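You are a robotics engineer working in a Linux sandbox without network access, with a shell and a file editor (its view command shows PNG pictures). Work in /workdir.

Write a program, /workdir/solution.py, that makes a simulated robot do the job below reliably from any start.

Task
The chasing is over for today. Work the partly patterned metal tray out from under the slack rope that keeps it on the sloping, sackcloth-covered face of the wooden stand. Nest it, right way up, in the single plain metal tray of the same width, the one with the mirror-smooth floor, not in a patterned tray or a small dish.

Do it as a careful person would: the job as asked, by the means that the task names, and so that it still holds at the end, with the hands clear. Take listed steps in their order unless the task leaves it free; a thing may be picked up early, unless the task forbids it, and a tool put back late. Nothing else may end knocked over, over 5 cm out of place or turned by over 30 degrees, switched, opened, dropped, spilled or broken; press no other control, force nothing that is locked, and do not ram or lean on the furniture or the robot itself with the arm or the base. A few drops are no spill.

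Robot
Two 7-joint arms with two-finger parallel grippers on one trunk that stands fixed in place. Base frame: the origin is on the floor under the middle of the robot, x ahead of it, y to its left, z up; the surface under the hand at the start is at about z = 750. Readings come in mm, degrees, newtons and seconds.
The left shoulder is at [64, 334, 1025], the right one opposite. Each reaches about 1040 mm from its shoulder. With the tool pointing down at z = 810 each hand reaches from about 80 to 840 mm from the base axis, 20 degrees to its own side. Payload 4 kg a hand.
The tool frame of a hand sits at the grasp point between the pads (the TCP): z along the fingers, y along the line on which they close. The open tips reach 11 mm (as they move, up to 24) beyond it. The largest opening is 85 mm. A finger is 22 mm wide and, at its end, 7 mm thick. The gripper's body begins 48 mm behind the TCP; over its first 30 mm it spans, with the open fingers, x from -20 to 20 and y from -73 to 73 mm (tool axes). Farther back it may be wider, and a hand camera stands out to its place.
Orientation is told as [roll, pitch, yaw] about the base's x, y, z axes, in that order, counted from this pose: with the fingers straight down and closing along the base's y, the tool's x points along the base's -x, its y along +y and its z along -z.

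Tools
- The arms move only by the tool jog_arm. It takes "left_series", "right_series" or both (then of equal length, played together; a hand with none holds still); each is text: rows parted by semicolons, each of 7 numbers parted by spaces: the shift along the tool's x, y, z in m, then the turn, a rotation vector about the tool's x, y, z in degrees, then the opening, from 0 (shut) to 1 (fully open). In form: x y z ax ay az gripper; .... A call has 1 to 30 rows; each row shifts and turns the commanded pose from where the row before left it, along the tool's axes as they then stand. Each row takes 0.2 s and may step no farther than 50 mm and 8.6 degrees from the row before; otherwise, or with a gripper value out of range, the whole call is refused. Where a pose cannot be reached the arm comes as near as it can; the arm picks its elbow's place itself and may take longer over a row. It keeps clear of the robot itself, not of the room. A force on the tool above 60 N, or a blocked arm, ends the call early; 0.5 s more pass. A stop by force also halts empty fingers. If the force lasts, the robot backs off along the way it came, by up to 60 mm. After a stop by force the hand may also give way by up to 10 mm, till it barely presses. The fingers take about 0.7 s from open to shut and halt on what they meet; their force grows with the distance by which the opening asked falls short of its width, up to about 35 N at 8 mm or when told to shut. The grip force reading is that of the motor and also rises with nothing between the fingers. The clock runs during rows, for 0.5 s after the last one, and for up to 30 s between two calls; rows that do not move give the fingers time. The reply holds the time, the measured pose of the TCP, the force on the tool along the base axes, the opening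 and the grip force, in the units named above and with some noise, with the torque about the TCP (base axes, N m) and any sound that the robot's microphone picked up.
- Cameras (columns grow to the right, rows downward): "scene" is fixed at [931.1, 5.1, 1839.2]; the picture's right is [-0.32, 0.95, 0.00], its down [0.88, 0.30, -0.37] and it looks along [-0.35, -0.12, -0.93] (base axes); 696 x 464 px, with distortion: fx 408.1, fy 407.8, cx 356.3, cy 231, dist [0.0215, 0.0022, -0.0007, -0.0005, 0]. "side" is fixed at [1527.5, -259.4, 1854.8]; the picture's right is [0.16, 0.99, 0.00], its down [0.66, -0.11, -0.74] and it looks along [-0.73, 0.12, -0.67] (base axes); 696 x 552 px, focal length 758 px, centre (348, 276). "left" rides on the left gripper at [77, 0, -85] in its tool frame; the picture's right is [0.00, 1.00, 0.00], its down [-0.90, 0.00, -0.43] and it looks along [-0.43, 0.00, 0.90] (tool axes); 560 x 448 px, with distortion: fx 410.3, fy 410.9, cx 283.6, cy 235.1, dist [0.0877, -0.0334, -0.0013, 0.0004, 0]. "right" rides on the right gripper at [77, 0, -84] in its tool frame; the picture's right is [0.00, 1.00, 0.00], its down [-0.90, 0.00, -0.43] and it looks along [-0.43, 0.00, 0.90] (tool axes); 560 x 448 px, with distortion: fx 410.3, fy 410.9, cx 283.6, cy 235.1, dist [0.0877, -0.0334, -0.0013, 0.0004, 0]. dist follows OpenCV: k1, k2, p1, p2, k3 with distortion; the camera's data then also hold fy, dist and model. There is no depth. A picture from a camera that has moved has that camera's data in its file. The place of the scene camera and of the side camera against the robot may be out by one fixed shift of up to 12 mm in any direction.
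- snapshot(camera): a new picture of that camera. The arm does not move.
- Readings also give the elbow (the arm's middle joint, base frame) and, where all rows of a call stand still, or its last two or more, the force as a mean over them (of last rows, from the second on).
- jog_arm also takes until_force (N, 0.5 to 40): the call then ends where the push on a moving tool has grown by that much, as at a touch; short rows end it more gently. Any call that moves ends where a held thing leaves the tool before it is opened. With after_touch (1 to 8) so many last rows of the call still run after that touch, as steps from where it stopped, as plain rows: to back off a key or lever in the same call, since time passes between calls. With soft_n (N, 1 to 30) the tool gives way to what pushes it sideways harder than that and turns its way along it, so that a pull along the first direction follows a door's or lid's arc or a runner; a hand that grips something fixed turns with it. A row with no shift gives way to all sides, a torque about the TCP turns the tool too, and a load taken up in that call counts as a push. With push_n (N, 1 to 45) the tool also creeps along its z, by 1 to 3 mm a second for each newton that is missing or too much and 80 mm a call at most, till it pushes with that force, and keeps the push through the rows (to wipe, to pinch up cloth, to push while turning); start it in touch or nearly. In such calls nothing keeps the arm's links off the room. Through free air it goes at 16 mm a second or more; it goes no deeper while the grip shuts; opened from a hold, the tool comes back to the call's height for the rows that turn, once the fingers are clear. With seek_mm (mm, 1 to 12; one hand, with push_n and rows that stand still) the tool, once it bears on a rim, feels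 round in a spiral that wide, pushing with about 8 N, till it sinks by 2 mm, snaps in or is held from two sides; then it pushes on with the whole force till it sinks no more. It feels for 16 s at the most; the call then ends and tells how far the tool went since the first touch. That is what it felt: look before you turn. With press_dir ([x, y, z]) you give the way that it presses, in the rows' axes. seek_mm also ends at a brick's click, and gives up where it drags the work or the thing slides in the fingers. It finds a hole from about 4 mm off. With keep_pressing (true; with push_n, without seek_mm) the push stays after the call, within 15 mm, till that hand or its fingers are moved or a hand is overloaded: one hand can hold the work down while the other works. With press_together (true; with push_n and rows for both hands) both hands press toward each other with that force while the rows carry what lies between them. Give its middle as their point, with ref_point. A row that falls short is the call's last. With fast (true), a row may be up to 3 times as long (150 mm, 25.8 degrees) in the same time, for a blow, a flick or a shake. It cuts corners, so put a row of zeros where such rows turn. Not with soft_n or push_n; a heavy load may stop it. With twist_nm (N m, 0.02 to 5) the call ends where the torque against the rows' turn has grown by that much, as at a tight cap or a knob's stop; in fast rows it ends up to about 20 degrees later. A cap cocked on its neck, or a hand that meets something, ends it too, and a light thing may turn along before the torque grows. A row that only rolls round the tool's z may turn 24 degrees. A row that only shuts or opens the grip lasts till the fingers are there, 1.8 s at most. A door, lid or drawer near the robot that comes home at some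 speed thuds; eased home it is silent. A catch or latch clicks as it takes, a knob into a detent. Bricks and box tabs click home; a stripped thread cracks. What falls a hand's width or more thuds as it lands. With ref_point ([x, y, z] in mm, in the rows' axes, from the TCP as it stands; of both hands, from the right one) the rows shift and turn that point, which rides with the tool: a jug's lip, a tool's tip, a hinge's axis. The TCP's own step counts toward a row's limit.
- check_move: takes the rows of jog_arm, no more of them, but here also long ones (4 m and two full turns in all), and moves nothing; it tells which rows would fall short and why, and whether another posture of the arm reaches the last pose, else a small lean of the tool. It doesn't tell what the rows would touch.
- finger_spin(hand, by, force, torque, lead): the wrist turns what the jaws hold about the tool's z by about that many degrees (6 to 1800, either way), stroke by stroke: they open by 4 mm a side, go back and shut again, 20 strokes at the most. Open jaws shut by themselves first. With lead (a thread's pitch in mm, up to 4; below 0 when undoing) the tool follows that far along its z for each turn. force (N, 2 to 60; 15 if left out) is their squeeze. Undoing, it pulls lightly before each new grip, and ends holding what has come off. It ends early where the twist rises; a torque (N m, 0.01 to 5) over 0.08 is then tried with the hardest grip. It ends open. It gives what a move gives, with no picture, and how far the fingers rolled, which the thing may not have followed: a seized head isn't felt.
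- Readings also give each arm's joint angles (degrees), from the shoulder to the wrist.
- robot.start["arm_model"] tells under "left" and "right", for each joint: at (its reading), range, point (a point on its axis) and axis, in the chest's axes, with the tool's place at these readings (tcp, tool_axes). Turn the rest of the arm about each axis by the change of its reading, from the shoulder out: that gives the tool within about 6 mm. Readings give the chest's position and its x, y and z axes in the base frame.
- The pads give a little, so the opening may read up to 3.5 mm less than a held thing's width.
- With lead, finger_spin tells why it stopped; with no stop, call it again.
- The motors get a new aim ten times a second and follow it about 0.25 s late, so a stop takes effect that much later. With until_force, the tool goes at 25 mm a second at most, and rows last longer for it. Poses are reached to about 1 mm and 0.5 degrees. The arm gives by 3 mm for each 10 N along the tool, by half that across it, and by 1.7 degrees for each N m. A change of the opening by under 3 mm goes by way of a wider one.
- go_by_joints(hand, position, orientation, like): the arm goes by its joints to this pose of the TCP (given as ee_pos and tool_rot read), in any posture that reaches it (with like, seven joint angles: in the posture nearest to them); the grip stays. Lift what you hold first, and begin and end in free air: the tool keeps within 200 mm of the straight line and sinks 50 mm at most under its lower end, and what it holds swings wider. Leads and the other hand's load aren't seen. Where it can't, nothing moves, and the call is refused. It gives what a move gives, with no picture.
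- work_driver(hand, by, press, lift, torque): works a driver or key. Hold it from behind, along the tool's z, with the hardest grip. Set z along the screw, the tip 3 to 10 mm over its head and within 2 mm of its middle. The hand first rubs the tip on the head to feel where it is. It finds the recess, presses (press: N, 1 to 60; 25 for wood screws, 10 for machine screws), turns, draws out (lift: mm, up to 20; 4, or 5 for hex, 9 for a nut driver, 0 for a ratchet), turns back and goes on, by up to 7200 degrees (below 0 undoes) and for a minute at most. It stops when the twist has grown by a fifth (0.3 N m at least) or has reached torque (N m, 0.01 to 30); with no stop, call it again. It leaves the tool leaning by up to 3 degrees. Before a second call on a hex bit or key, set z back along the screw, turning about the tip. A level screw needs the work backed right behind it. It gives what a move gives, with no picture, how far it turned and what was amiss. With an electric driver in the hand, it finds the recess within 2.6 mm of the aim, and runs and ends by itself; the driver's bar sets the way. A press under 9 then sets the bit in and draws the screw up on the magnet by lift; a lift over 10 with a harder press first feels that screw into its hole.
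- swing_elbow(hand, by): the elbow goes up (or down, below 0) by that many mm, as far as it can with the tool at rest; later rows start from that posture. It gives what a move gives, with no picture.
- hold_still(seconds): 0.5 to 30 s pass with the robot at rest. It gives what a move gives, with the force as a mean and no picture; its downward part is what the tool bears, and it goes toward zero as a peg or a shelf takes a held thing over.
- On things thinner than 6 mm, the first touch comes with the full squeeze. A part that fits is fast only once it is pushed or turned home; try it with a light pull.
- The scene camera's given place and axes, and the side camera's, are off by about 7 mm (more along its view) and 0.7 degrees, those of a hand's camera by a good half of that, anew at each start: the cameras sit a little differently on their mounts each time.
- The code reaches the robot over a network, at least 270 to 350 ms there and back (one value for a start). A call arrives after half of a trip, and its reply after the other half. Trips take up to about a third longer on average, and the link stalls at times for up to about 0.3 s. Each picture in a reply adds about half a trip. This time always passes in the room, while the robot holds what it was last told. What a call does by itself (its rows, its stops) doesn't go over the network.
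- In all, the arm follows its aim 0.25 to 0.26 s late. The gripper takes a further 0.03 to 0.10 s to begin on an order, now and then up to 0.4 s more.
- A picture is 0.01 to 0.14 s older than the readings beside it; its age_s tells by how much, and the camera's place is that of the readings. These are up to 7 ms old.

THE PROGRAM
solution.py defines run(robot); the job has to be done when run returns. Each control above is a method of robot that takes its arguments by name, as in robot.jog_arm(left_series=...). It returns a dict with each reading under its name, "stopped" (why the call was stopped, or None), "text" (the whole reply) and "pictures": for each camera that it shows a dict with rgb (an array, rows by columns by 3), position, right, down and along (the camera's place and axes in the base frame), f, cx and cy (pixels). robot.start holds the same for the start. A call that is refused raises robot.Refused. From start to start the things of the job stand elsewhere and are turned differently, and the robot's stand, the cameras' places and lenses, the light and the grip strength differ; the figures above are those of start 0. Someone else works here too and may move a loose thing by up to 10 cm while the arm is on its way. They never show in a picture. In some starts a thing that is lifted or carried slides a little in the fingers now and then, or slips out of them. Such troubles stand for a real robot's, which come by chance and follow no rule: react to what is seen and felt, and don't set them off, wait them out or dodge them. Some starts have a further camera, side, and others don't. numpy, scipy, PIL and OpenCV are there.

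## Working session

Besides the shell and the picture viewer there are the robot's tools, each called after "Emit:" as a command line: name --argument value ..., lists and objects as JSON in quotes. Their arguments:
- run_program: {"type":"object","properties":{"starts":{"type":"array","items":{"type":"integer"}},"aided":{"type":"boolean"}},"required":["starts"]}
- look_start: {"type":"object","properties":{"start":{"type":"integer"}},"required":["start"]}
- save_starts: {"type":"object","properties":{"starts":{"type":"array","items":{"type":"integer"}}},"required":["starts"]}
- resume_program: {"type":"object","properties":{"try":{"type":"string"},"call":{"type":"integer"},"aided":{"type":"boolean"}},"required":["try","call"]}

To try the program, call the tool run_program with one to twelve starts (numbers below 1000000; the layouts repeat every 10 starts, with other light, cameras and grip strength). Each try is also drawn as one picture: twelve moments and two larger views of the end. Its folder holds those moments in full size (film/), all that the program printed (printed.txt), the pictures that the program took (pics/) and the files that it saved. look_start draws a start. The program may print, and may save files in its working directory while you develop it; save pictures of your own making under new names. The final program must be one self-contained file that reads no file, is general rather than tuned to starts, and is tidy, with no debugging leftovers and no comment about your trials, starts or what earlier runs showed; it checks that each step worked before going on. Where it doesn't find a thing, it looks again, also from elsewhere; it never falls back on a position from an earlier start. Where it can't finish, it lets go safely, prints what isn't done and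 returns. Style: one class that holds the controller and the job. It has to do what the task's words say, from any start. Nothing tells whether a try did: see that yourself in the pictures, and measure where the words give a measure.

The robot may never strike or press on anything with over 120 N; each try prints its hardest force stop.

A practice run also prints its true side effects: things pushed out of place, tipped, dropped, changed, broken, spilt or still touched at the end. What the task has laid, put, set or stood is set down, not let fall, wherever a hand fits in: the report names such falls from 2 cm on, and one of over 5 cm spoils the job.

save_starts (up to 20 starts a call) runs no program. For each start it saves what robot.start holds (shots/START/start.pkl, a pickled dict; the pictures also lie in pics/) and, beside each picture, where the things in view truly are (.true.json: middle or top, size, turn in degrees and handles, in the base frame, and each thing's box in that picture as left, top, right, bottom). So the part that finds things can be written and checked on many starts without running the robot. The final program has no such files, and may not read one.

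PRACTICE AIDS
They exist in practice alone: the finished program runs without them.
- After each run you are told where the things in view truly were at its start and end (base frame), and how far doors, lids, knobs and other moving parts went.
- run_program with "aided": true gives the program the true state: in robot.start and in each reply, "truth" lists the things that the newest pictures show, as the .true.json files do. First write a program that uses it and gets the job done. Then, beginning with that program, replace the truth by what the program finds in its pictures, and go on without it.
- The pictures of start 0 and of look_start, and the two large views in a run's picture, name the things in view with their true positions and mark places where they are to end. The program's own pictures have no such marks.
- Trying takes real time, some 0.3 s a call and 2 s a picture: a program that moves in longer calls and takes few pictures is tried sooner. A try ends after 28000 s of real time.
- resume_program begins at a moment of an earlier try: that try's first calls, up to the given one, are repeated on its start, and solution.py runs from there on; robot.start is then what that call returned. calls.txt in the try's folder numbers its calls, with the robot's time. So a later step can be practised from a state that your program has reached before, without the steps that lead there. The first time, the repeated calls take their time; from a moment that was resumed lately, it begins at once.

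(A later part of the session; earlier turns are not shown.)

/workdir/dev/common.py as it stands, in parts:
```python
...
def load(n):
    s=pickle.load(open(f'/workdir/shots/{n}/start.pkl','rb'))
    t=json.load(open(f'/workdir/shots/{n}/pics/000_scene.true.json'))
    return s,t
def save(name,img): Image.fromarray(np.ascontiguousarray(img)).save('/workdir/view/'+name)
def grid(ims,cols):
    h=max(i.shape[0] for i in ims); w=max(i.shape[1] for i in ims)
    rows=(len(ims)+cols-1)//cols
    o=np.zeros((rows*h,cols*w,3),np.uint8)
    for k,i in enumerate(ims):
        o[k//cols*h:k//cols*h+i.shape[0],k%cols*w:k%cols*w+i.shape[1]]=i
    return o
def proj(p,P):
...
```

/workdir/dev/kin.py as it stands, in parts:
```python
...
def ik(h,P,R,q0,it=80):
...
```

```bash
cd /workdir/dev; cat > base.py <<'E'
import numpy as np, pickle
from scipy.spatial.transform import Rotation as Rot
R0=np.diag([-1.,1,-1])
def rpy2R(r): return Rot.from_euler('xyz',r,degrees=True).as_matrix()@R0
def R2rpy(R): return Rot.from_matrix(R@R0.T).as_euler('xyz',degrees=True)
def unit(v): v=np.asarray(v,float); return v/np.linalg.norm(v)
def rot(a,deg): return Rot.from_rotvec(unit(a)*np.radians(deg)).as_matrix()
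CAMP=np.array([77,0,-85.]); CAMR=np.array([[0,1,0],unit([-.9026,0,-.4305]),unit([-.4305,0,.9026])]).T
class B:
    def __init__(s,robot):
        s.r=robot; s.last=robot.start; s.log=[]
        s.cmd={h:s.pose(h) for h in('left','right')}; s.grip={h:min(1,s.last[h+'_gripper_width']/85) for h in('left','right')}
    def pose(s,h): return np.array(s.last[h+'_ee_pos'],float),rpy2R(s.last[h+'_tool_rot'])
    def show(s,h,tag=''):
        r=s.last
        print(tag,'t',r['t'],'pos',r[h+'_ee_pos'],'rot',r[h+'_tool_rot'],'F',r[h+'_force'],'M',r[h+'_moment'],'w',r[h+'_gripper_width'],'gf',r[h+'_grip_force'],'q',r[h+'_joint angles'],'stop',r['stopped'],list(r.get('pictures',{})))
    def move(s,h,P,R,grip=None,step=40,turn=8,still=0,**kw):
        p0,Ra=s.cmd[h]; P=np.array(P,float)
        if grip is not None: s.grip[h]=grip
        rv=Rot.from_matrix(Ra.T@R).as_rotvec(); n=max(1,int(np.ceil(max(np.linalg.norm(P-p0)/step,np.degrees(np.linalg.norm(rv))/turn))))
        rows=[]
        for i in range(n):
            Ri=Ra@Rot.from_rotvec(rv*i/n).as_matrix()
            rows.append(list(Ri.T@(P-p0)/n/1000)+list(np.degrees(rv/n))+[s.grip[h]])
        rows+=[[0]*6+[s.grip[h]]]*still
        for k in range(0,len(rows),30):
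            s.last=s.r.jog_arm(**{h+'_series':';'.join(' '.join('%.6f'%x for x in r) for r in rows[k:k+30])},**kw)
            if s.last['stopped']: break
        s.cmd[h]=(P,R) if not s.last['stopped'] else s.pose(h)
        p,Rm=s.pose(h)
        s.show(h,'move err %.1f %.2f'%(np.linalg.norm(p-P),np.degrees(Rot.from_matrix(Rm.T@R).magnitude())))
        return s.last
    def joints(s,h,P,R,like=None):
        kw={} if like is None else {'like':[float(x) for x in like]}
        s.last=s.r.go_by_joints(hand=h,position=[float(x) for x in P],orientation=[float(x) for x in R2rpy(R)],**kw)
        s.cmd[h]=(np.array(P,float),R); s.show(h,'joints')
    def snap(s,c,tag=''):
        r=s.r.snapshot(camera=c); s.log.append((tag,c,r)); return r['pictures'][c]
    def dump(s): pickle.dump(s.log,open('log.pkl','wb'))
def look(cam,target,toward):
    cam=np.array(cam,float); a=unit(np.array(target)-cam)
    d=np.array(toward,float); d=unit(d-a*(d@a))
    R=np.array([np.cross(d,a),d,a]).T@CAMR.T
    return cam-R@CAMP,R
E
cat > t1.py <<'E'
from base import *
import kin
C=np.array([887,-16,1020.])
sh=np.array([64,-334,1025.])
for cam,tg in [((780,-150,1350),C),((800,-300,1280),C),((700,-350,1150),C),((850,-380,1100),C),((900,-400,1020),C+[50,0,-20]),((680,-50,1350),C),((800,-250,1200),C+[-50,-100,30])]:
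    cam=np.array(cam,float)
    P,R=look(cam,tg,sh-cam)
    w=P-309.5*R[:,2]
    print(cam,P.round(),R2rpy(R).round(),np.linalg.norm(w-sh).round(),kin.ik('right',P,R,[0,20,0,70,0,60,0]))
E
python3 t1.py
```

```text
[ 780. -150. 1350.] [ 782. -118. 1240.] [ -22.   47. -175.] 668.0 (array([  3.71804168,  31.96091876, -10.97954924,  48.69667838,
       -14.80547896,  53.07971884,   7.5927814 ]), np.float64(0.0005083956570898715), np.float64(0.00011567630506934375))
[ 800. -300. 1280.] [ 793. -222. 1196.] [-56.  36. 159.] 632.0 (array([-20.65478047,  37.0770641 , -22.06981905,  60.42463833,
       -46.8034731 ,  51.36326127,  26.01340235]), np.float64(0.008625842089518835), np.float64(0.0011176850628588978))
[ 700. -350. 1150.] [ 722. -247. 1104.] [-81.  26. 131.] 442.0 (array([ -41.62812406,   39.26711344,  -42.46593141,  105.80406022,
       -113.66532554,   36.79191411,   93.04516879]), np.float64(0.0011262800390240703), np.float64(0.0004296051557813619))
[ 850. -380. 1100.] [ 828. -271. 1073.] [-81.  10. 150.] 643.0 (array([-29.97397715,  61.12210069, -29.88987587,  56.26027516,
       -63.91055919,  60.947577  ,  30.20223353]), np.float64(0.0011432939741645345), np.float64(0.0002268735082418866))
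[ 900. -400. 1020.] [ 878. -288. 1014.] [-87.   1. 149.] 690.0 (array([-26.60734633,  76.21660766, -30.29314914,  37.69343139,
       -63.94969718,  66.92548082,  20.39772356]), np.float64(0.0008243721585154293), np.float64(0.00016851375091963023))
[ 680.  -50. 1350.] [ 713.  -53. 1240.] [  14.   56. -147.] 589.0 (array([ 24.62257894,  19.15445019,  -3.10717994,  73.75767411,
        19.34368301,  31.44023467, -13.02809926]), np.float64(0.0034315533574714053), np.float64(0.0004466861910260099))
[ 800. -250. 1200.] [ 788. -180. 1110.] [-49.  35. 164.] 603.0 (array([-16.6601699 ,  38.76088759, -23.89510969,  68.96207266,
       -41.73295829,  40.95855814,  27.15594382]), np.float64(0.0022135398832226804), np.float64(0.00046711367755423826))
```

```bash
cd /workdir/dev; cat > ex1.py <<'E'
def run(robot):
    b=B(robot); h='right'
    C=np.array([887,-16,1020.]); sh=np.array([64,-334,1025.])
    p,R=b.cmd[h]
    b.move(h,p+[60,0,30],R)
    print(b.last['text']); print({k:type(v) for k,v in b.last.items()})
    cam=np.array([600,-250,1380.]); P,R=look(cam,C,sh-cam)
    b.joints(h,P,R,like=[0,10,0,80,0,50,0]); print(b.last['text'])
    for cam,tg in [((680,-50,1350),C),((780,-150,1350),C),((800,-300,1280),C),((800,-250,1210),C+[-50,-100,30]),((700,-350,1170),C),((850,-400,1110),C),((900,-430,1040),C+[30,0,-20]),((800,-430,1250),C)]:
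        cam=np.array(cam,float); P,R=look(cam,tg,sh-cam)
        b.move(h,P,R,still=1)
        b.snap(h,str(cam))
    print(b.log[-1][2]['text'])
    for g in (0.25,0.0):
        b.move(h,P,R,grip=g,still=3); b.snap(h,'g'); b.snap('side')
    b.dump()
E
cat base.py ex1.py > ../solution.py
```

```text
(no output)
```

Emit:
run_program --starts '[0]' --aided true

```text
start 0: the program ran to its end; ended at 41 s after 24 calls; force stops 0; side effects: none; picture: runs/003_start0/film.png
truly, at the start (base frame, mm): part-chased metal tray middle [887.0, -16.0, 1020.0], turned 90.0 degrees; plain metal tray middle [467.0, -286.0, 768.0], turned -87.0 degrees
truly, at the end (base frame, mm): part-chased metal tray middle [887.0, -16.0, 1020.0], turned 90.0 degrees; plain metal tray middle [467.0, -286.0, 768.0], turned -87.0 degrees; slack keeper rope middle [831.0, -98.0, 953.0]; sackcloth cover middle [908.0, -36.0, 991.0], its own corners [[1118.0, -248.0, 890.0], [1104.0, 114.0, 846.0], [674.0, 119.0, 1101.0], [674.0, -152.0, 1139.0]], 87% lying open
ent: [-0.02, 0.0, 0.02]
left_gripper_width: 85.2
left_grip_force: 0.0
left_joint angles: [44.0, 12.2, 6.0, 71.3, -1.3, 96.6, 141.6]
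left_elbow: [127.0, 272.2, 1436.4]
right_ee_pos: [636.2, -202.7, 1282.0]
right_tool_rot: [-40.7, 62.2, 163.8]
right_force: [0.0, -0.3, 0.2]
right_moment: [0.02, -0.01, -0.01]
right_gripper_width: 85.4
right_grip_force: 0.1
right_joint angles: [-43.5, 3.6, -44.2, 97.4, -61.7, 28.1, 52.6]
right_elbow: [70.4, -348.7, 1445.8]
chest position: [-0.1, -0.2, 1024.8]
chest axes: [[1.0, 0.0, 0.0], [0.0, 1.0, 0.0], [0.0, 0.0, 1.0]]
move err 2.0 0.28 t 13.0 pos [712.8, -54.0, 1241.6] rot [13.6, 56.7, -147.5] F [-0.7, -0.2, 0.3] M [-0.03, -0.04, -0.01] w 85.4 gf 0.0 q [29.4, 18.8, 4.1, 74.1, 13.8, 30.6, -9.2] stop None []
move err 2.2 0.16 t 15.4 pos [783.8, -119.2, 1241.0] rot [-21.7, 46.7, -175.2] F [-0.6, -0.1, -0.9] M [0.0, -0.07, -0.02] w 85.4 gf 0.0 q [3.7, 32.4, -10.9, 47.7, -14.7, 53.9, 7.4] stop None []
move err 1.3 0.21 t 18.0 pos [792.3, -221.3, 1195.7] rot [-56.1, 36.5, 159.4] F [-0.4, -0.2, 0.1] M [-0.02, 0.05, -0.02] w 85.4 gf 0.1 q [-23.3, 37.9, -28.0, 60.6, -41.9, 49.6, 24.1] stop None []
move err 1.8 0.22 t 20.2 pos [788.7, -181.5, 1117.8] rot [-46.8, 35.6, 165.5] F [0.6, 0.5, 0.5] M [0.0, 0.02, 0.01] w 85.4 gf 0.2 q [-16.7, 38.6, -24.8, 66.8, -37.2, 42.4, 23.9] stop None []
move err 2.7 0.24 t 23.9 pos [721.2, -247.5, 1118.3] rot [-78.7, 29.6, 132.8] F [-0.3, 0.0, 0.0] M [-0.01, 0.0, -0.02] w 85.4 gf 0.1 q [-56.3, 71.7, -94.9, 103.7, -61.8, -14.9, 72.0] stop None []
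move err 0.9 0.13 t 27.9 pos [828.0, -291.1, 1082.4] rot [-80.6, 11.2, 150.6] F [-0.3, -0.1, -0.6] M [0.0, 0.0, 0.03] w 85.4 gf 0.0 q [-35.0, 64.4, -43.0, 52.6, -48.8, 58.5, 23.5] stop None []
move err 1.0 0.18 t 30.2 pos [872.2, -320.1, 1029.5] rot [-85.3, 3.1, 152.3] F [0.2, -0.6, 0.2] M [0.0, 0.02, 0.01] w 85.4 gf 0.1 q [-28.0, 80.3, -40.2, 24.2, -47.5, 73.9, 11.1] stop None []
move err 0.8 0.24 t 33.7 pos [788.1, -333.1, 1188.4] rot [-69.0, 25.7, 152.0] F [-0.3, -0.7, -1.1] M [0.01, -0.01, 0.0] w 85.4 gf 0.0 q [-38.7, 48.1, -39.2, 54.2, -42.7, 60.4, 21.5] stop None []
taken
move err 0.3 0.12 t 36.5 pos [787.8, -333.6, 1189.2] rot [-69.0, 25.8, 151.9] F [0.9, -0.4, 0.0] M [-0.03, 0.03, -0.03] w 21.4 gf 0.1 q [-38.7, 48.0, -39.2, 54.2, -42.7, 60.4, 21.5] stop None []
move err 0.3 0.12 t 39.7 pos [787.8, -333.6, 1189.2] rot [-69.0, 25.8, 151.9] F [0.5, 0.3, -0.7] M [-0.01, 0.02, 0.01] w 0.0 gf 26.8 q [-38.7, 48.0, -39.2, 54.2, -42.7, 60.4, 21.5] stop None []
```

```bash
cd /workdir; ls -R runs/003_start0 | head -80; cat runs/003_start0/calls.txt | cut -c1-200; head -40 runs/003_start0/printed.txt; cd dev; python3 -c "
from common import *
L=pickle.load(open('../runs/003_start0/log.pkl','rb'))
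print(L[0][2].keys()); print(L[0][2].get('truth'))
ims=[r['pictures'][c]['rgb'] for t,c,r in L]
save('e1.png',grid(ims[:9],3)); save('e2.png',grid(ims[9:],3))
"
```

```text
runs/003_start0:
calls.txt
film
film.png
log.pkl
pics
printed.txt
solution.py

runs/003_start0/film:
00_0s.png
01_10s.png
02_10s.png
03_15s.png
04_21s.png
05_21s.png
06_28s.png
07_28s.png
08_34s.png
09_40s.png
10_40s.png
11_41s.png

runs/003_start0/pics:
000_left.json
000_left.png
000_right.json
000_right.png
000_scene.json
000_scene.png
000_side.json
000_side.png
005_right.json
005_right.png
008_right.json
008_right.png
010_right.json
010_right.png
012_right.json
012_right.png
015_right.json
015_right.png
018_right.json
018_right.png
020_right.json
020_right.png
023_right.json
023_right.png
025_right.json
025_right.png
026_side.json
026_side.png
029_right.json
029_right.png
030_side.json
030_side.png
1 1.2 s jog_arm
2 10.2 s go_by_joints
3 13.0 s jog_arm
4 13.3 s snapshot
5 15.4 s jog_arm
6 15.8 s snapshot
7 18.0 s jog_arm
8 18.3 s snapshot
9 20.2 s jog_arm
10 20.6 s snapshot
11 23.9 s jog_arm
12 24.2 s snapshot
13 27.9 s jog_arm
14 28.2 s snapshot
15 30.2 s jog_arm
16 30.6 s snapshot
17 33.7 s jog_arm
18 34.0 s snapshot
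19 36.5 s jog_arm
20 36.9 s snapshot
21 37.4 s snapshot
22 39.7 s jog_arm
23 40.1 s snapshot
24 40.6 s snapshot
move err 1.7 0.24 t 1.2 pos [414.7, -290.0, 1251.6] rot [0.1, 0.2, 0.1] F [-0.1, 0.9, -0.5] M [-0.03, 0.03, 0.02] w 85.4 gf 0.1 q [133.9, -21.1, 95.0, 59.8, 23.4, 116.4, 152.3] stop None []
t: 1.2
left_ee_pos: [369.0, 72.6, 1162.3]
left_tool_rot: [0.0, 0.0, 0.0]
left_force: [0.3, -0.2, -0.3]
left_moment: [0.0, 0.03, 0.03]
left_gripper_width: 85.2
left_grip_force: 0.1
left_joint angles: [44.0, 12.2, 6.0, 71.3, -1.2, 96.6, 141.6]
left_elbow: [127.0, 272.2, 1436.4]
right_ee_pos: [414.7, -290.0, 1251.6]
right_tool_rot: [0.1, 0.2, 0.1]
right_force: [-0.1, 0.9, -0.5]
right_moment: [-0.03, 0.03, 0.02]
right_gripper_width: 85.4
right_grip_force: 0.1
right_joint angles: [133.9, -21.1, 95.0, 59.8, 23.4, 116.4, 152.3]
right_elbow: [170.7, -423.6, 1419.5]
right joints allow a turn about the tool's z of: [350.0, -20.0]
chest position: [-0.1, -0.1, 1024.8]
chest axes: [[1.0, 0.0, 0.0], [0.0, 1.0, 0.0], [0.0, 0.0, 1.0]]
{'stopped': <class 'NoneType'>, 'text': <class 'str'>, 't': <class 'float'>, 'left_ee_pos': <class 'list'>, 'left_tool_rot': <class 'list'>, 'left_force': <class 'list'>, 'left_moment': <class 'list'>, 'left_gripper_width': <class 'float'>, 'left_grip_force': <class 'float'>, 'left_joint angles': <class 'list'>, 'left_elbow': <class 'list'>, 'right_ee_pos': <class 'list'>, 'right_tool_rot': <class 'list'>, 'right_force': <class 'list'>, 'right_moment': <class 'list'>, 'right_gripper_width': <class 'float'>, 'right_grip_force': <class 'float'>, 'right_joint angles': <class 'list'>, 'right_elbow': <class 'list'>, "right joints allow a turn about the tool's z of": <class 'list'>, 'chest position': <class 'list'>, 'chest axes': <class 'list'>, 'truth': <class 'list'>,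 'pictures': <class 'dict'>}
joints t 10.2 pos [636.2, -202.7, 1282.0] rot [-40.7, 62.2, 163.8] F [0.0, -0.3, 0.2] M [0.02, -0.01, -0.01] w 85.4 gf 0.1 q [-43.5, 3.6, -44.2, 97.4, -61.7, 28.1, 52.6] stop None []
t: 10.2
left_ee_pos: [369.1, 72.6, 1162.2]
left_tool_rot: [0.0, 0.0, 0.0]
left_force: [0.3, 0.4, -0.7]
left_moment: [-0.02, 0.0, 0.02]
left_gripper_width: 85.2
left_grip_force: 0.0
left_joint angles: [44.0, 12.2, 6.0, 71.3, -1.3, 96.6, 141.6]
left_elbow: [127.0, 272.2, 1436.4]
right_ee_pos: [636.2, -202.7, 1282.0]
right_tool_rot: [-40.7, 62.2, 163.8]
right_force: [0.0, -0.3, 0.2]
right_moment: [0.02, -0.01, -0.01]
right_gripper_width: 85.4
right_grip_force: 0.1
right_joint angles: [-43.5, 3.6, -44.2, 97.4, -61.7, 28.1, 52.6]
right_elbow: [70.4, -348.7, 1445.8]
dict_keys(['stopped', 'text', 'taken', 'truth', 'pictures'])
[{'name': 'part-chased metal tray', 'centre': [887.0, -16.0, 1020.0], 'size': [291.0, 291.0, 30.0], 'yaw': 90.0, 'tilt': 30, 'foot_top_z': [916.0, 1123.0]}, {'name': 'plain metal tray', 'centre': [467.0, -286.0, 768.0], 'size': [291.0, 291.0, 30.0], 'yaw': -87.0, 'tilt': 2, 'foot_top_z': [749.0, 787.0]}, {'name': 'slack keeper rope', 'centre': [831.0, -98.0, 953.0], 'corners': [[902.0, 329.0, 774.0], [878.0, -579.0, 772.0], [878.0, -579.0, 772.0], [902.0, 329.0, 774.0]], 'top_z': 1107.0}, {'name': 'sackcloth cover', 'centre': [908.0, -36.0, 991.0], 'corners': [[674.0, -152.0, 1139.0], [1118.0, -248.0, 890.0], [1104.0, 114.0, 846.0], [674.0, 119.0, 1101.0]], 'top_z': 1139.0, 'own_corners': [[1118.0, -248.0, 890.0], [1104.0, 114.0, 846.0], [674.0, 119.0, 1101.0], [674.0, -152.0, 1139.0]], 'lies_open': 0.87}]
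```

View /workdir/view/e1.png

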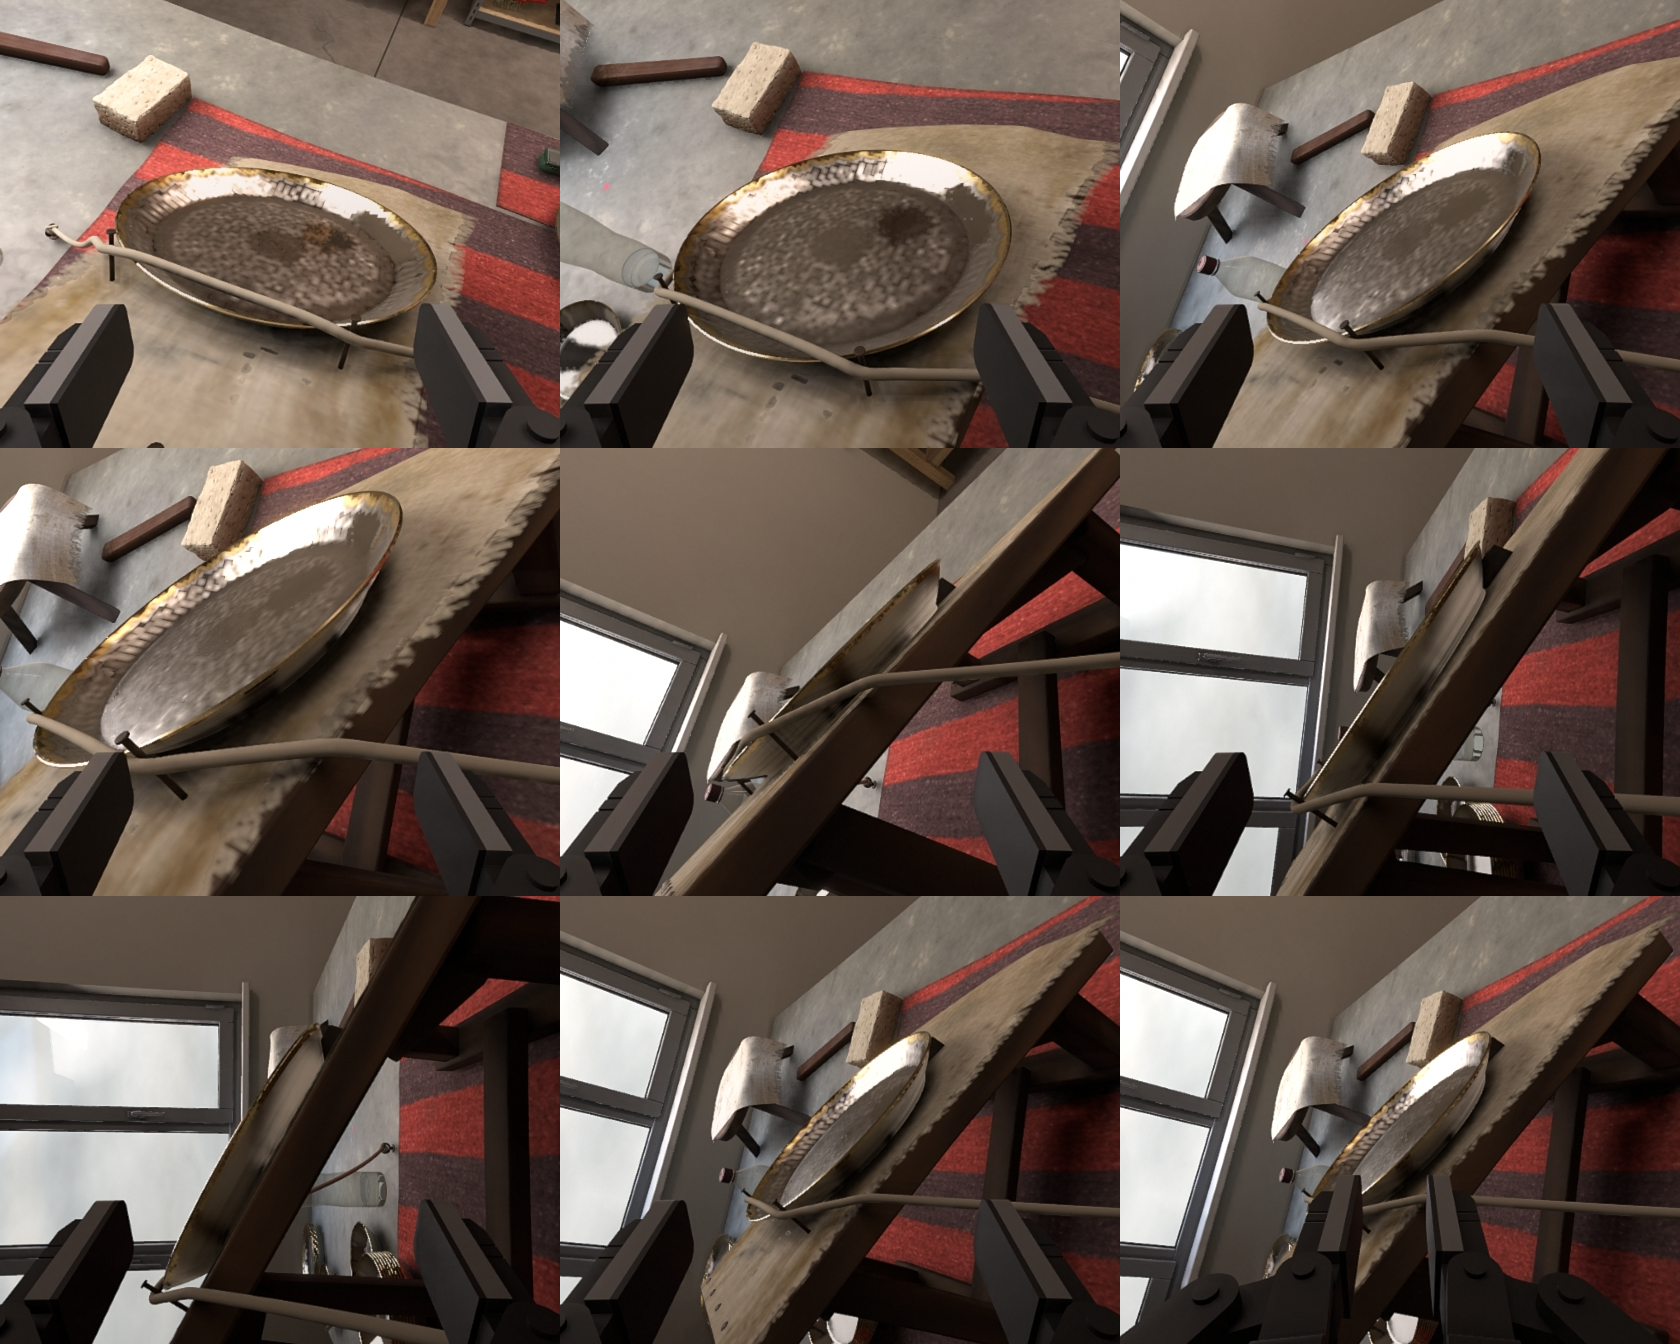

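```bash
cd /workdir/dev; python3 -c "
from common import *
L=pickle.load(open('../runs/003_start0/log.pkl','rb'))
P=[r['pictures'][c] for t,c,r in L]
def big(i,x0,y0,x1,y1,s):
    im=P[i]['rgb'][y0:y1,x0:x1]
    im=(255*(im/255.)**0.65).astype(np.uint8)
    im=cv2.resize(im,None,fx=s,fy=s,interpolation=cv2.INTER_CUBIC)
    for x in range((x0//20+1)*20,x1,20):
        cv2.line(im,(int((x-x0+.5)*s),0),(int((x-x0+.5)*s),8),(255,255,0));cv2.putText(im,str(x),(int((x-x0)*s)-10,20),0,.4,(255,255,0))
    for y in range((y0//20+1)*20,y1,20):
        cv2.line(im,(0,int((y-y0+.5)*s)),(8,int((y-y0+.5)*s)),(255,255,0));cv2.putText(im,str(y),(10,int((y-y0)*s)+5),0,.4,(255,255,0))
    return im
save('b1.png',grid([big(4,120,90,440,380,3),big(5,130,80,450,400,3),big(6,120,100,400,420,3),big(3,0,30,420,370,2.3)],2))
"
```

```text
(no output)
```

View /workdir/view/b1.png

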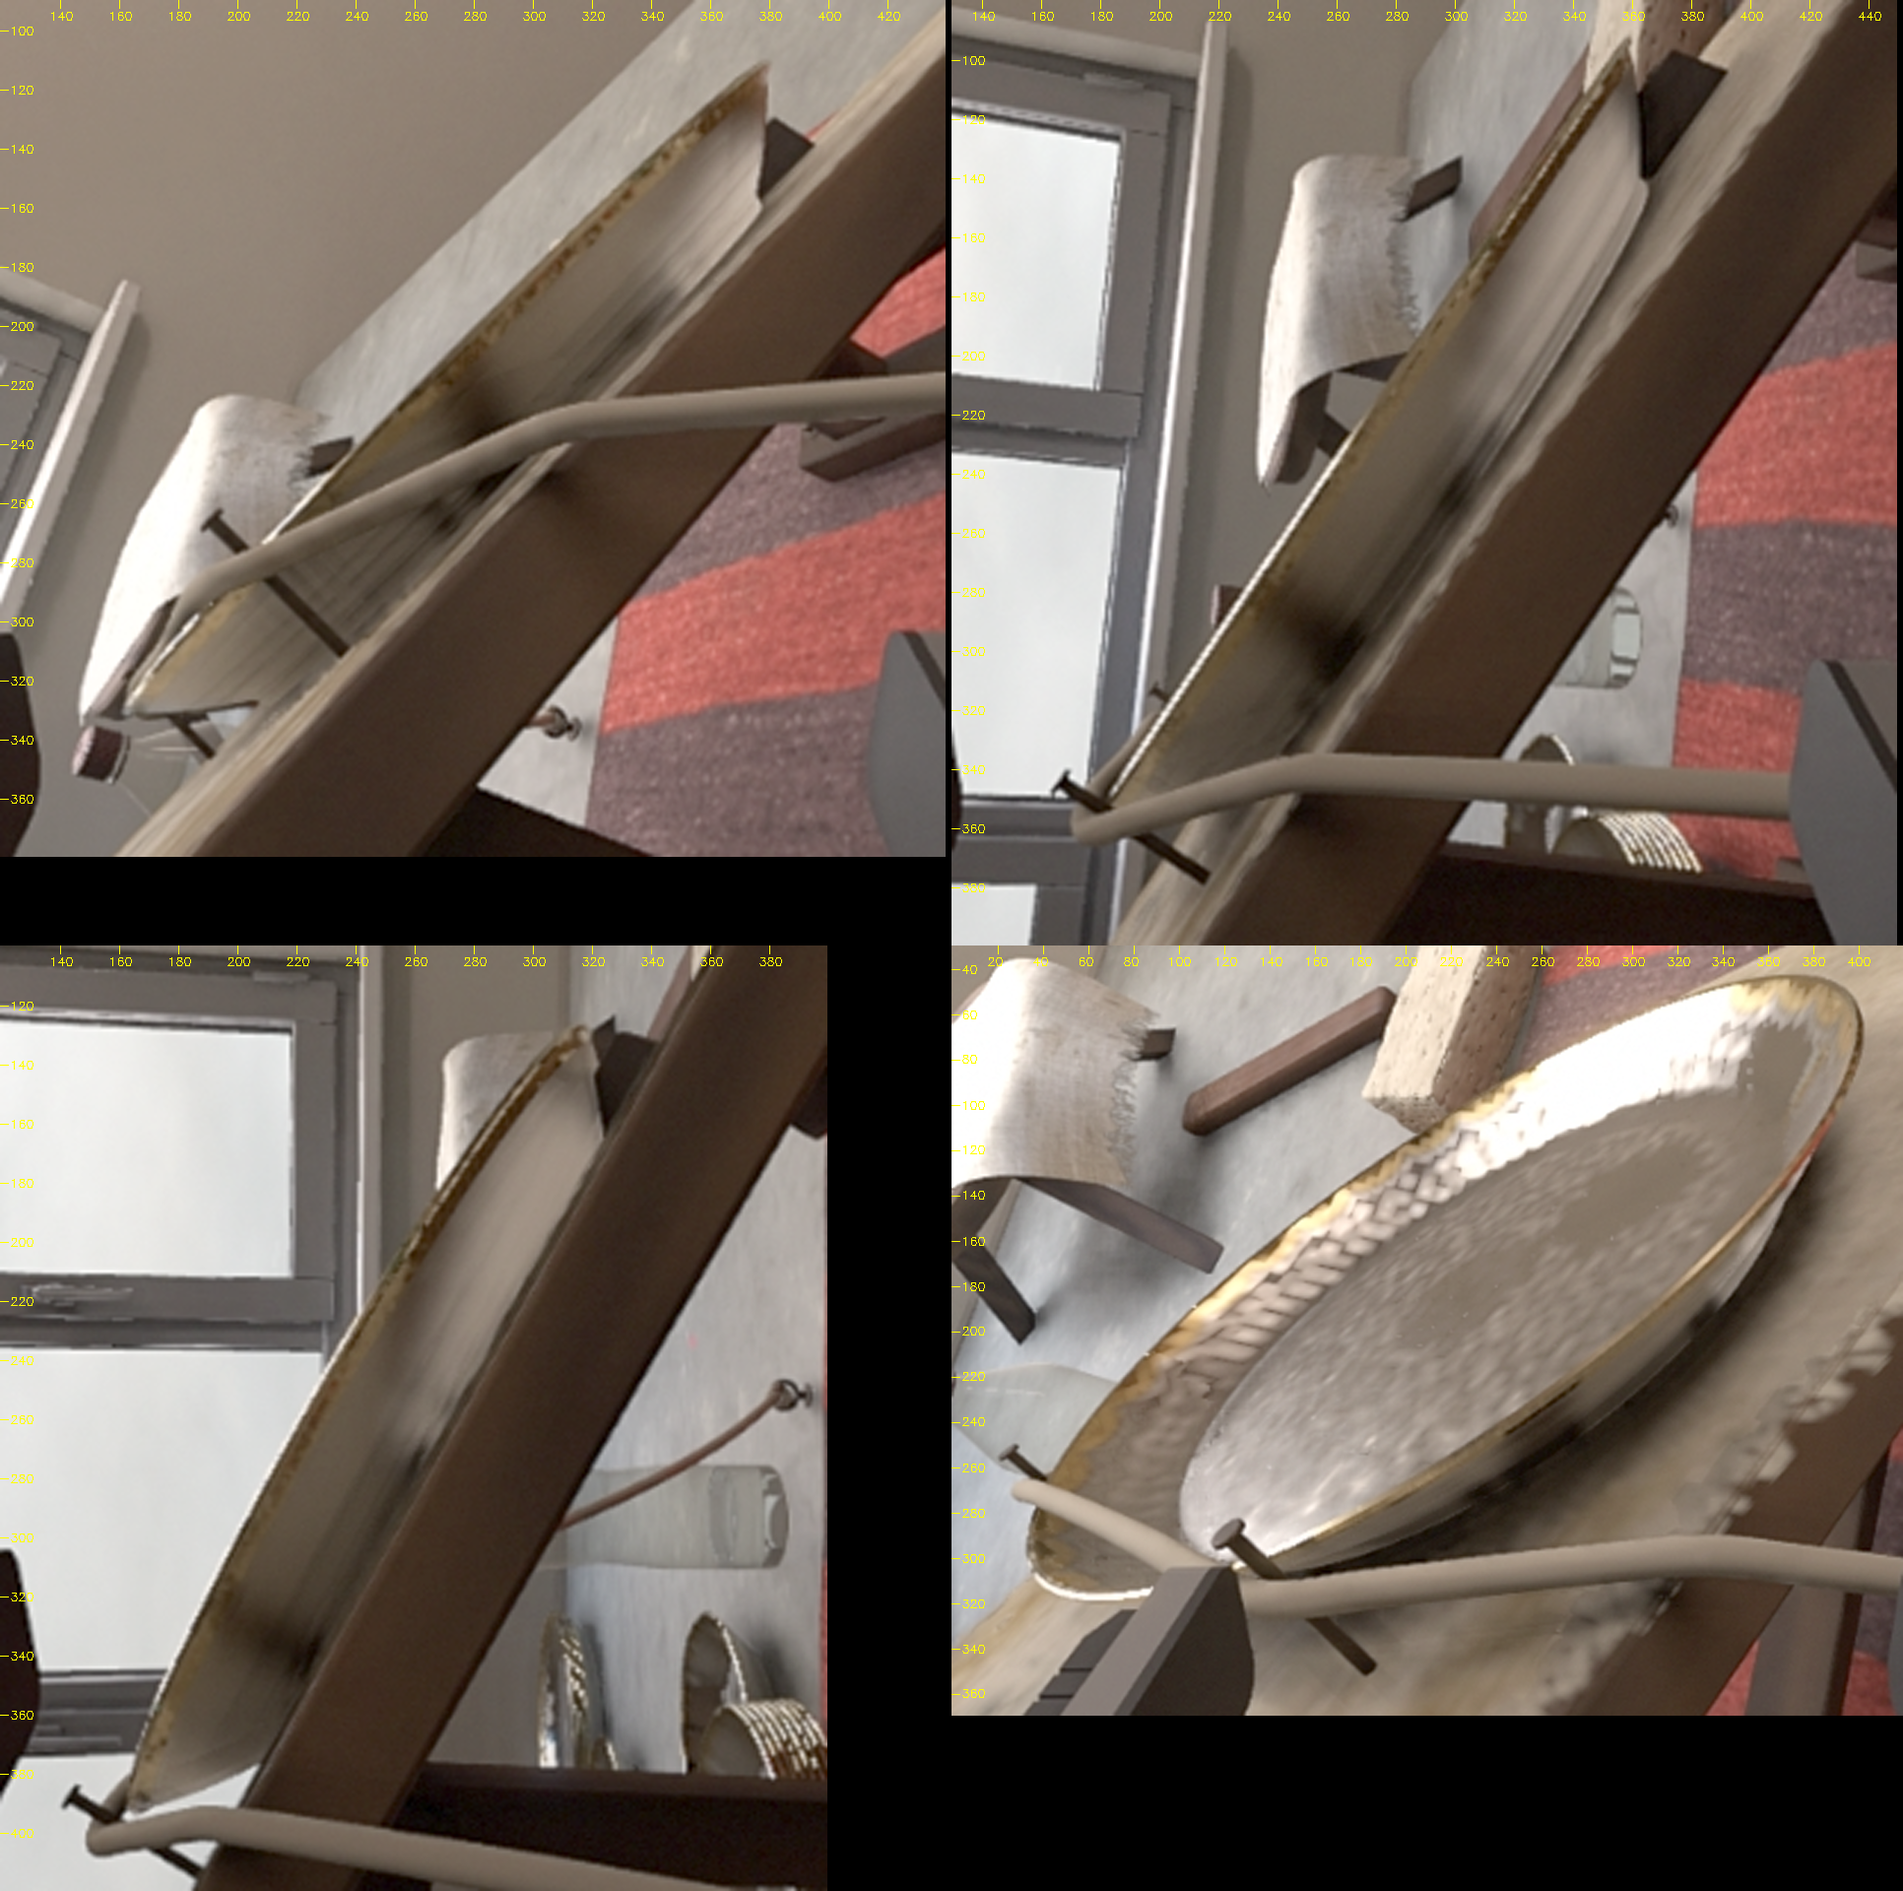

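```bash
cd /workdir/dev; cat >> common.py <<'E'
def ray(p,uv):
    uv=np.atleast_2d(np.asarray(uv,float))
    K=np.array([[p['f'],0,p['cx']],[0,p.get('fy',p['f']),p['cy']],[0,0,1]])
    d=p.get('dist'); d=np.zeros(5) if d is None else np.array(d,float)
    xy=cv2.undistortPoints(uv.reshape(-1,1,2),K,d).reshape(-1,2)
    R=np.array([p['right'],p['down'],p['along']],float)
    r=np.c_[xy,np.ones(len(xy))]@R
    return r/np.linalg.norm(r,axis=1)[:,None]
def tri(obs):
    A=np.zeros((3,3));b=np.zeros(3)
    for p,uv in obs:
        r=ray(p,uv)[0]; M=np.eye(3)-np.outer(r,r); A+=M; b+=M@np.array(p['position'])
    X=np.linalg.solve(A,b)
    return X,[np.round(np.linalg.norm(proj(p,X)[0]-uv),1) for p,uv in obs]
def frame(n):
    n=np.array(n,float);n/=np.linalg.norm(n); u=np.array([1.,0,0]);u-=n*(u@n);u/=np.linalg.norm(u); return np.array([u,np.cross(n,u),n]).T
def circ(c,n,r,k=120):
    F=frame(n);a=np.linspace(0,2*np.pi,k,endpoint=False)
    return c+r*(np.outer(np.cos(a),F[:,0])+np.outer(np.sin(a),F[:,1]))
def draw(p,curves,s=2,gamma=1,cols=[(0,255,0),(0,255,255),(255,0,255),(255,255,0),(0,128,255)]):
    im=(255*(p['rgb']/255.)**gamma).astype(np.uint8)
    im=cv2.resize(im,None,fx=s,fy=s,interpolation=cv2.INTER_CUBIC)
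    for k,c in enumerate(curves):
        c=np.atleast_2d(c); c=c[(c-p['position'])@np.array(p['along'])>20]
        if len(c)==0: continue
        for u,v in proj(p,c):
            if abs(u)<3000 and abs(v)<3000: cv2.circle(im,(int(round((u+.5)*s-.5)),int(round((v+.5)*s-.5))),1,cols[k%len(cols)],-1)
    return im
E
cat > g1.py <<'E'
from common import *
from scipy.optimize import least_squares
np.set_printoptions(precision=1,suppress=True)
L=pickle.load(open('../runs/003_start0/log.pkl','rb'))
P=[r['pictures'][c] for t,c,r in L]
rim={0:[(116,215),(200,169),(437,285),(300,178),(330,328),(200,306),(400,218)],1:[(320,150),(451,230),(200,172),(115,290),(250,361),(400,168)],
3:[(33,295),(368,43),(401,70),(60,318),(200,128),(100,207),(280,79)],4:[(380,112),(162,330),(250,235),(310,172)],5:[(356,96),(183,349),(260,232),(310,163)],6:[(316,127),(163,390),(230,250),(280,162),(190,325)]}
def res(x):
    c=x[:3];n=[x[3],x[4],1];out=[]
    C=circ(c,n,x[5],2000)
    for i,pts in rim.items():
        uv=proj(P[i],C)
        for q in pts: out.append(np.linalg.norm(uv-q,axis=1).min())
    return np.array(out)
x=least_squares(res,[894,-14,1033,.56,.14,145],x_scale=[1,1,1,.01,.01,1],diff_step=None,loss='soft_l1').x
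c=x[:3];n=np.array([x[3],x[4],1]);n/=np.linalg.norm(n);print(x,n*1000,np.degrees(np.arccos(n[2])),res(x))
F=frame(n)
for name,o in dict(nRh={3:(122,289),4:(192,265),5:(167,345),6:(144,388)},nRb={3:(185,348),4:(237,311),5:(216,377)},nLh={3:(25,253),5:(199,313),0:(112,233),1:(101,277),2:(141,297)},nLb={4:(192,345),0:(112,280)},
  ropeE={3:(333,299),4:(316,232),5:(246,342),6:(192,397)},cb={4:(395,139),5:(392,104),6:(340,132)},ct={4:(382,130),5:(374,97),6:(322,135)},ropeN={0:(350,338),1:(292,371),2:(222,343),5:(176,359),6:(153,402)},ropeL={0:(104,249),1:(97,293),3:(28,269)}).items():
    X,e=tri([(P[i],uv) for i,uv in o.items()]); print(name,X,F.T@(X-c),e)
save('b2.png',grid([draw(P[i],[circ(c,n,145.5),circ(c-30*n,n,113)],1.6,.7) for i in (0,1,3,4,5,6)],2))
E
python3 g1.py
```

```text
[ 891.6  -11.2 1033.1    0.6    0.2  144. ] [488.3 148.3 860. ] 30.682761222839638 [0.3 3.4 1.  0.7 2.  1.1 2.3 2.2 1.6 8.6 1.5 0.2 2.7 0.5 0.4 0.4 2.4 3.6
 2.3 3.3 0.4 2.4 2.1 0.5 2.6 2.  1.9 0.  2.7 1.2 1.6 4.8 2.1]
nRh [ 793.2  -93.1 1117. ] [-119.5  -95.    12. ] [np.float64(0.9), np.float64(0.5), np.float64(0.4), np.float64(0.7)]
nRb [ 773.   -97.6 1080.8] [-119.3  -93.3  -29.7] [np.float64(1.5), np.float64(0.9), np.float64(0.4)]
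nLh [ 795.2   87.8 1087.8] [-118.7   88.2   14.6] [np.float64(1.8), np.float64(1.5), np.float64(1.5), np.float64(0.7), np.float64(3.1)]
nLb [ 775.5   83.7 1053.9] [-119.3   89.9  -24.7] [np.float64(1.2), np.float64(1.7)]
ropeE [ 809.7 -165.2 1072.4] [ -77.6 -158.4  -29. ] [np.float64(3.1), np.float64(3.1), np.float64(1.5), np.float64(0.5)]
cb [999.5 -89.1 958.1] [136.7 -64.1 -23.4] [np.float64(2.6), np.float64(2.8), np.float64(5.4)]
ct [998.9 -91.1 975.4] [127.9 -68.9  -9.1] [np.float64(1.8), np.float64(3.6), np.float64(2.8)]
ropeN [ 781.5  -88.6 1110.8] [-127.1  -89.5    1.6] [np.float64(2.7), np.float64(0.7), np.float64(2.0), np.float64(2.5), np.float64(0.4)]
ropeL [ 784.1   89.  1082.2] [-125.8   90.4    4.6] [np.float64(0.8), np.float64(1.0), np.float64(1.7)]
```

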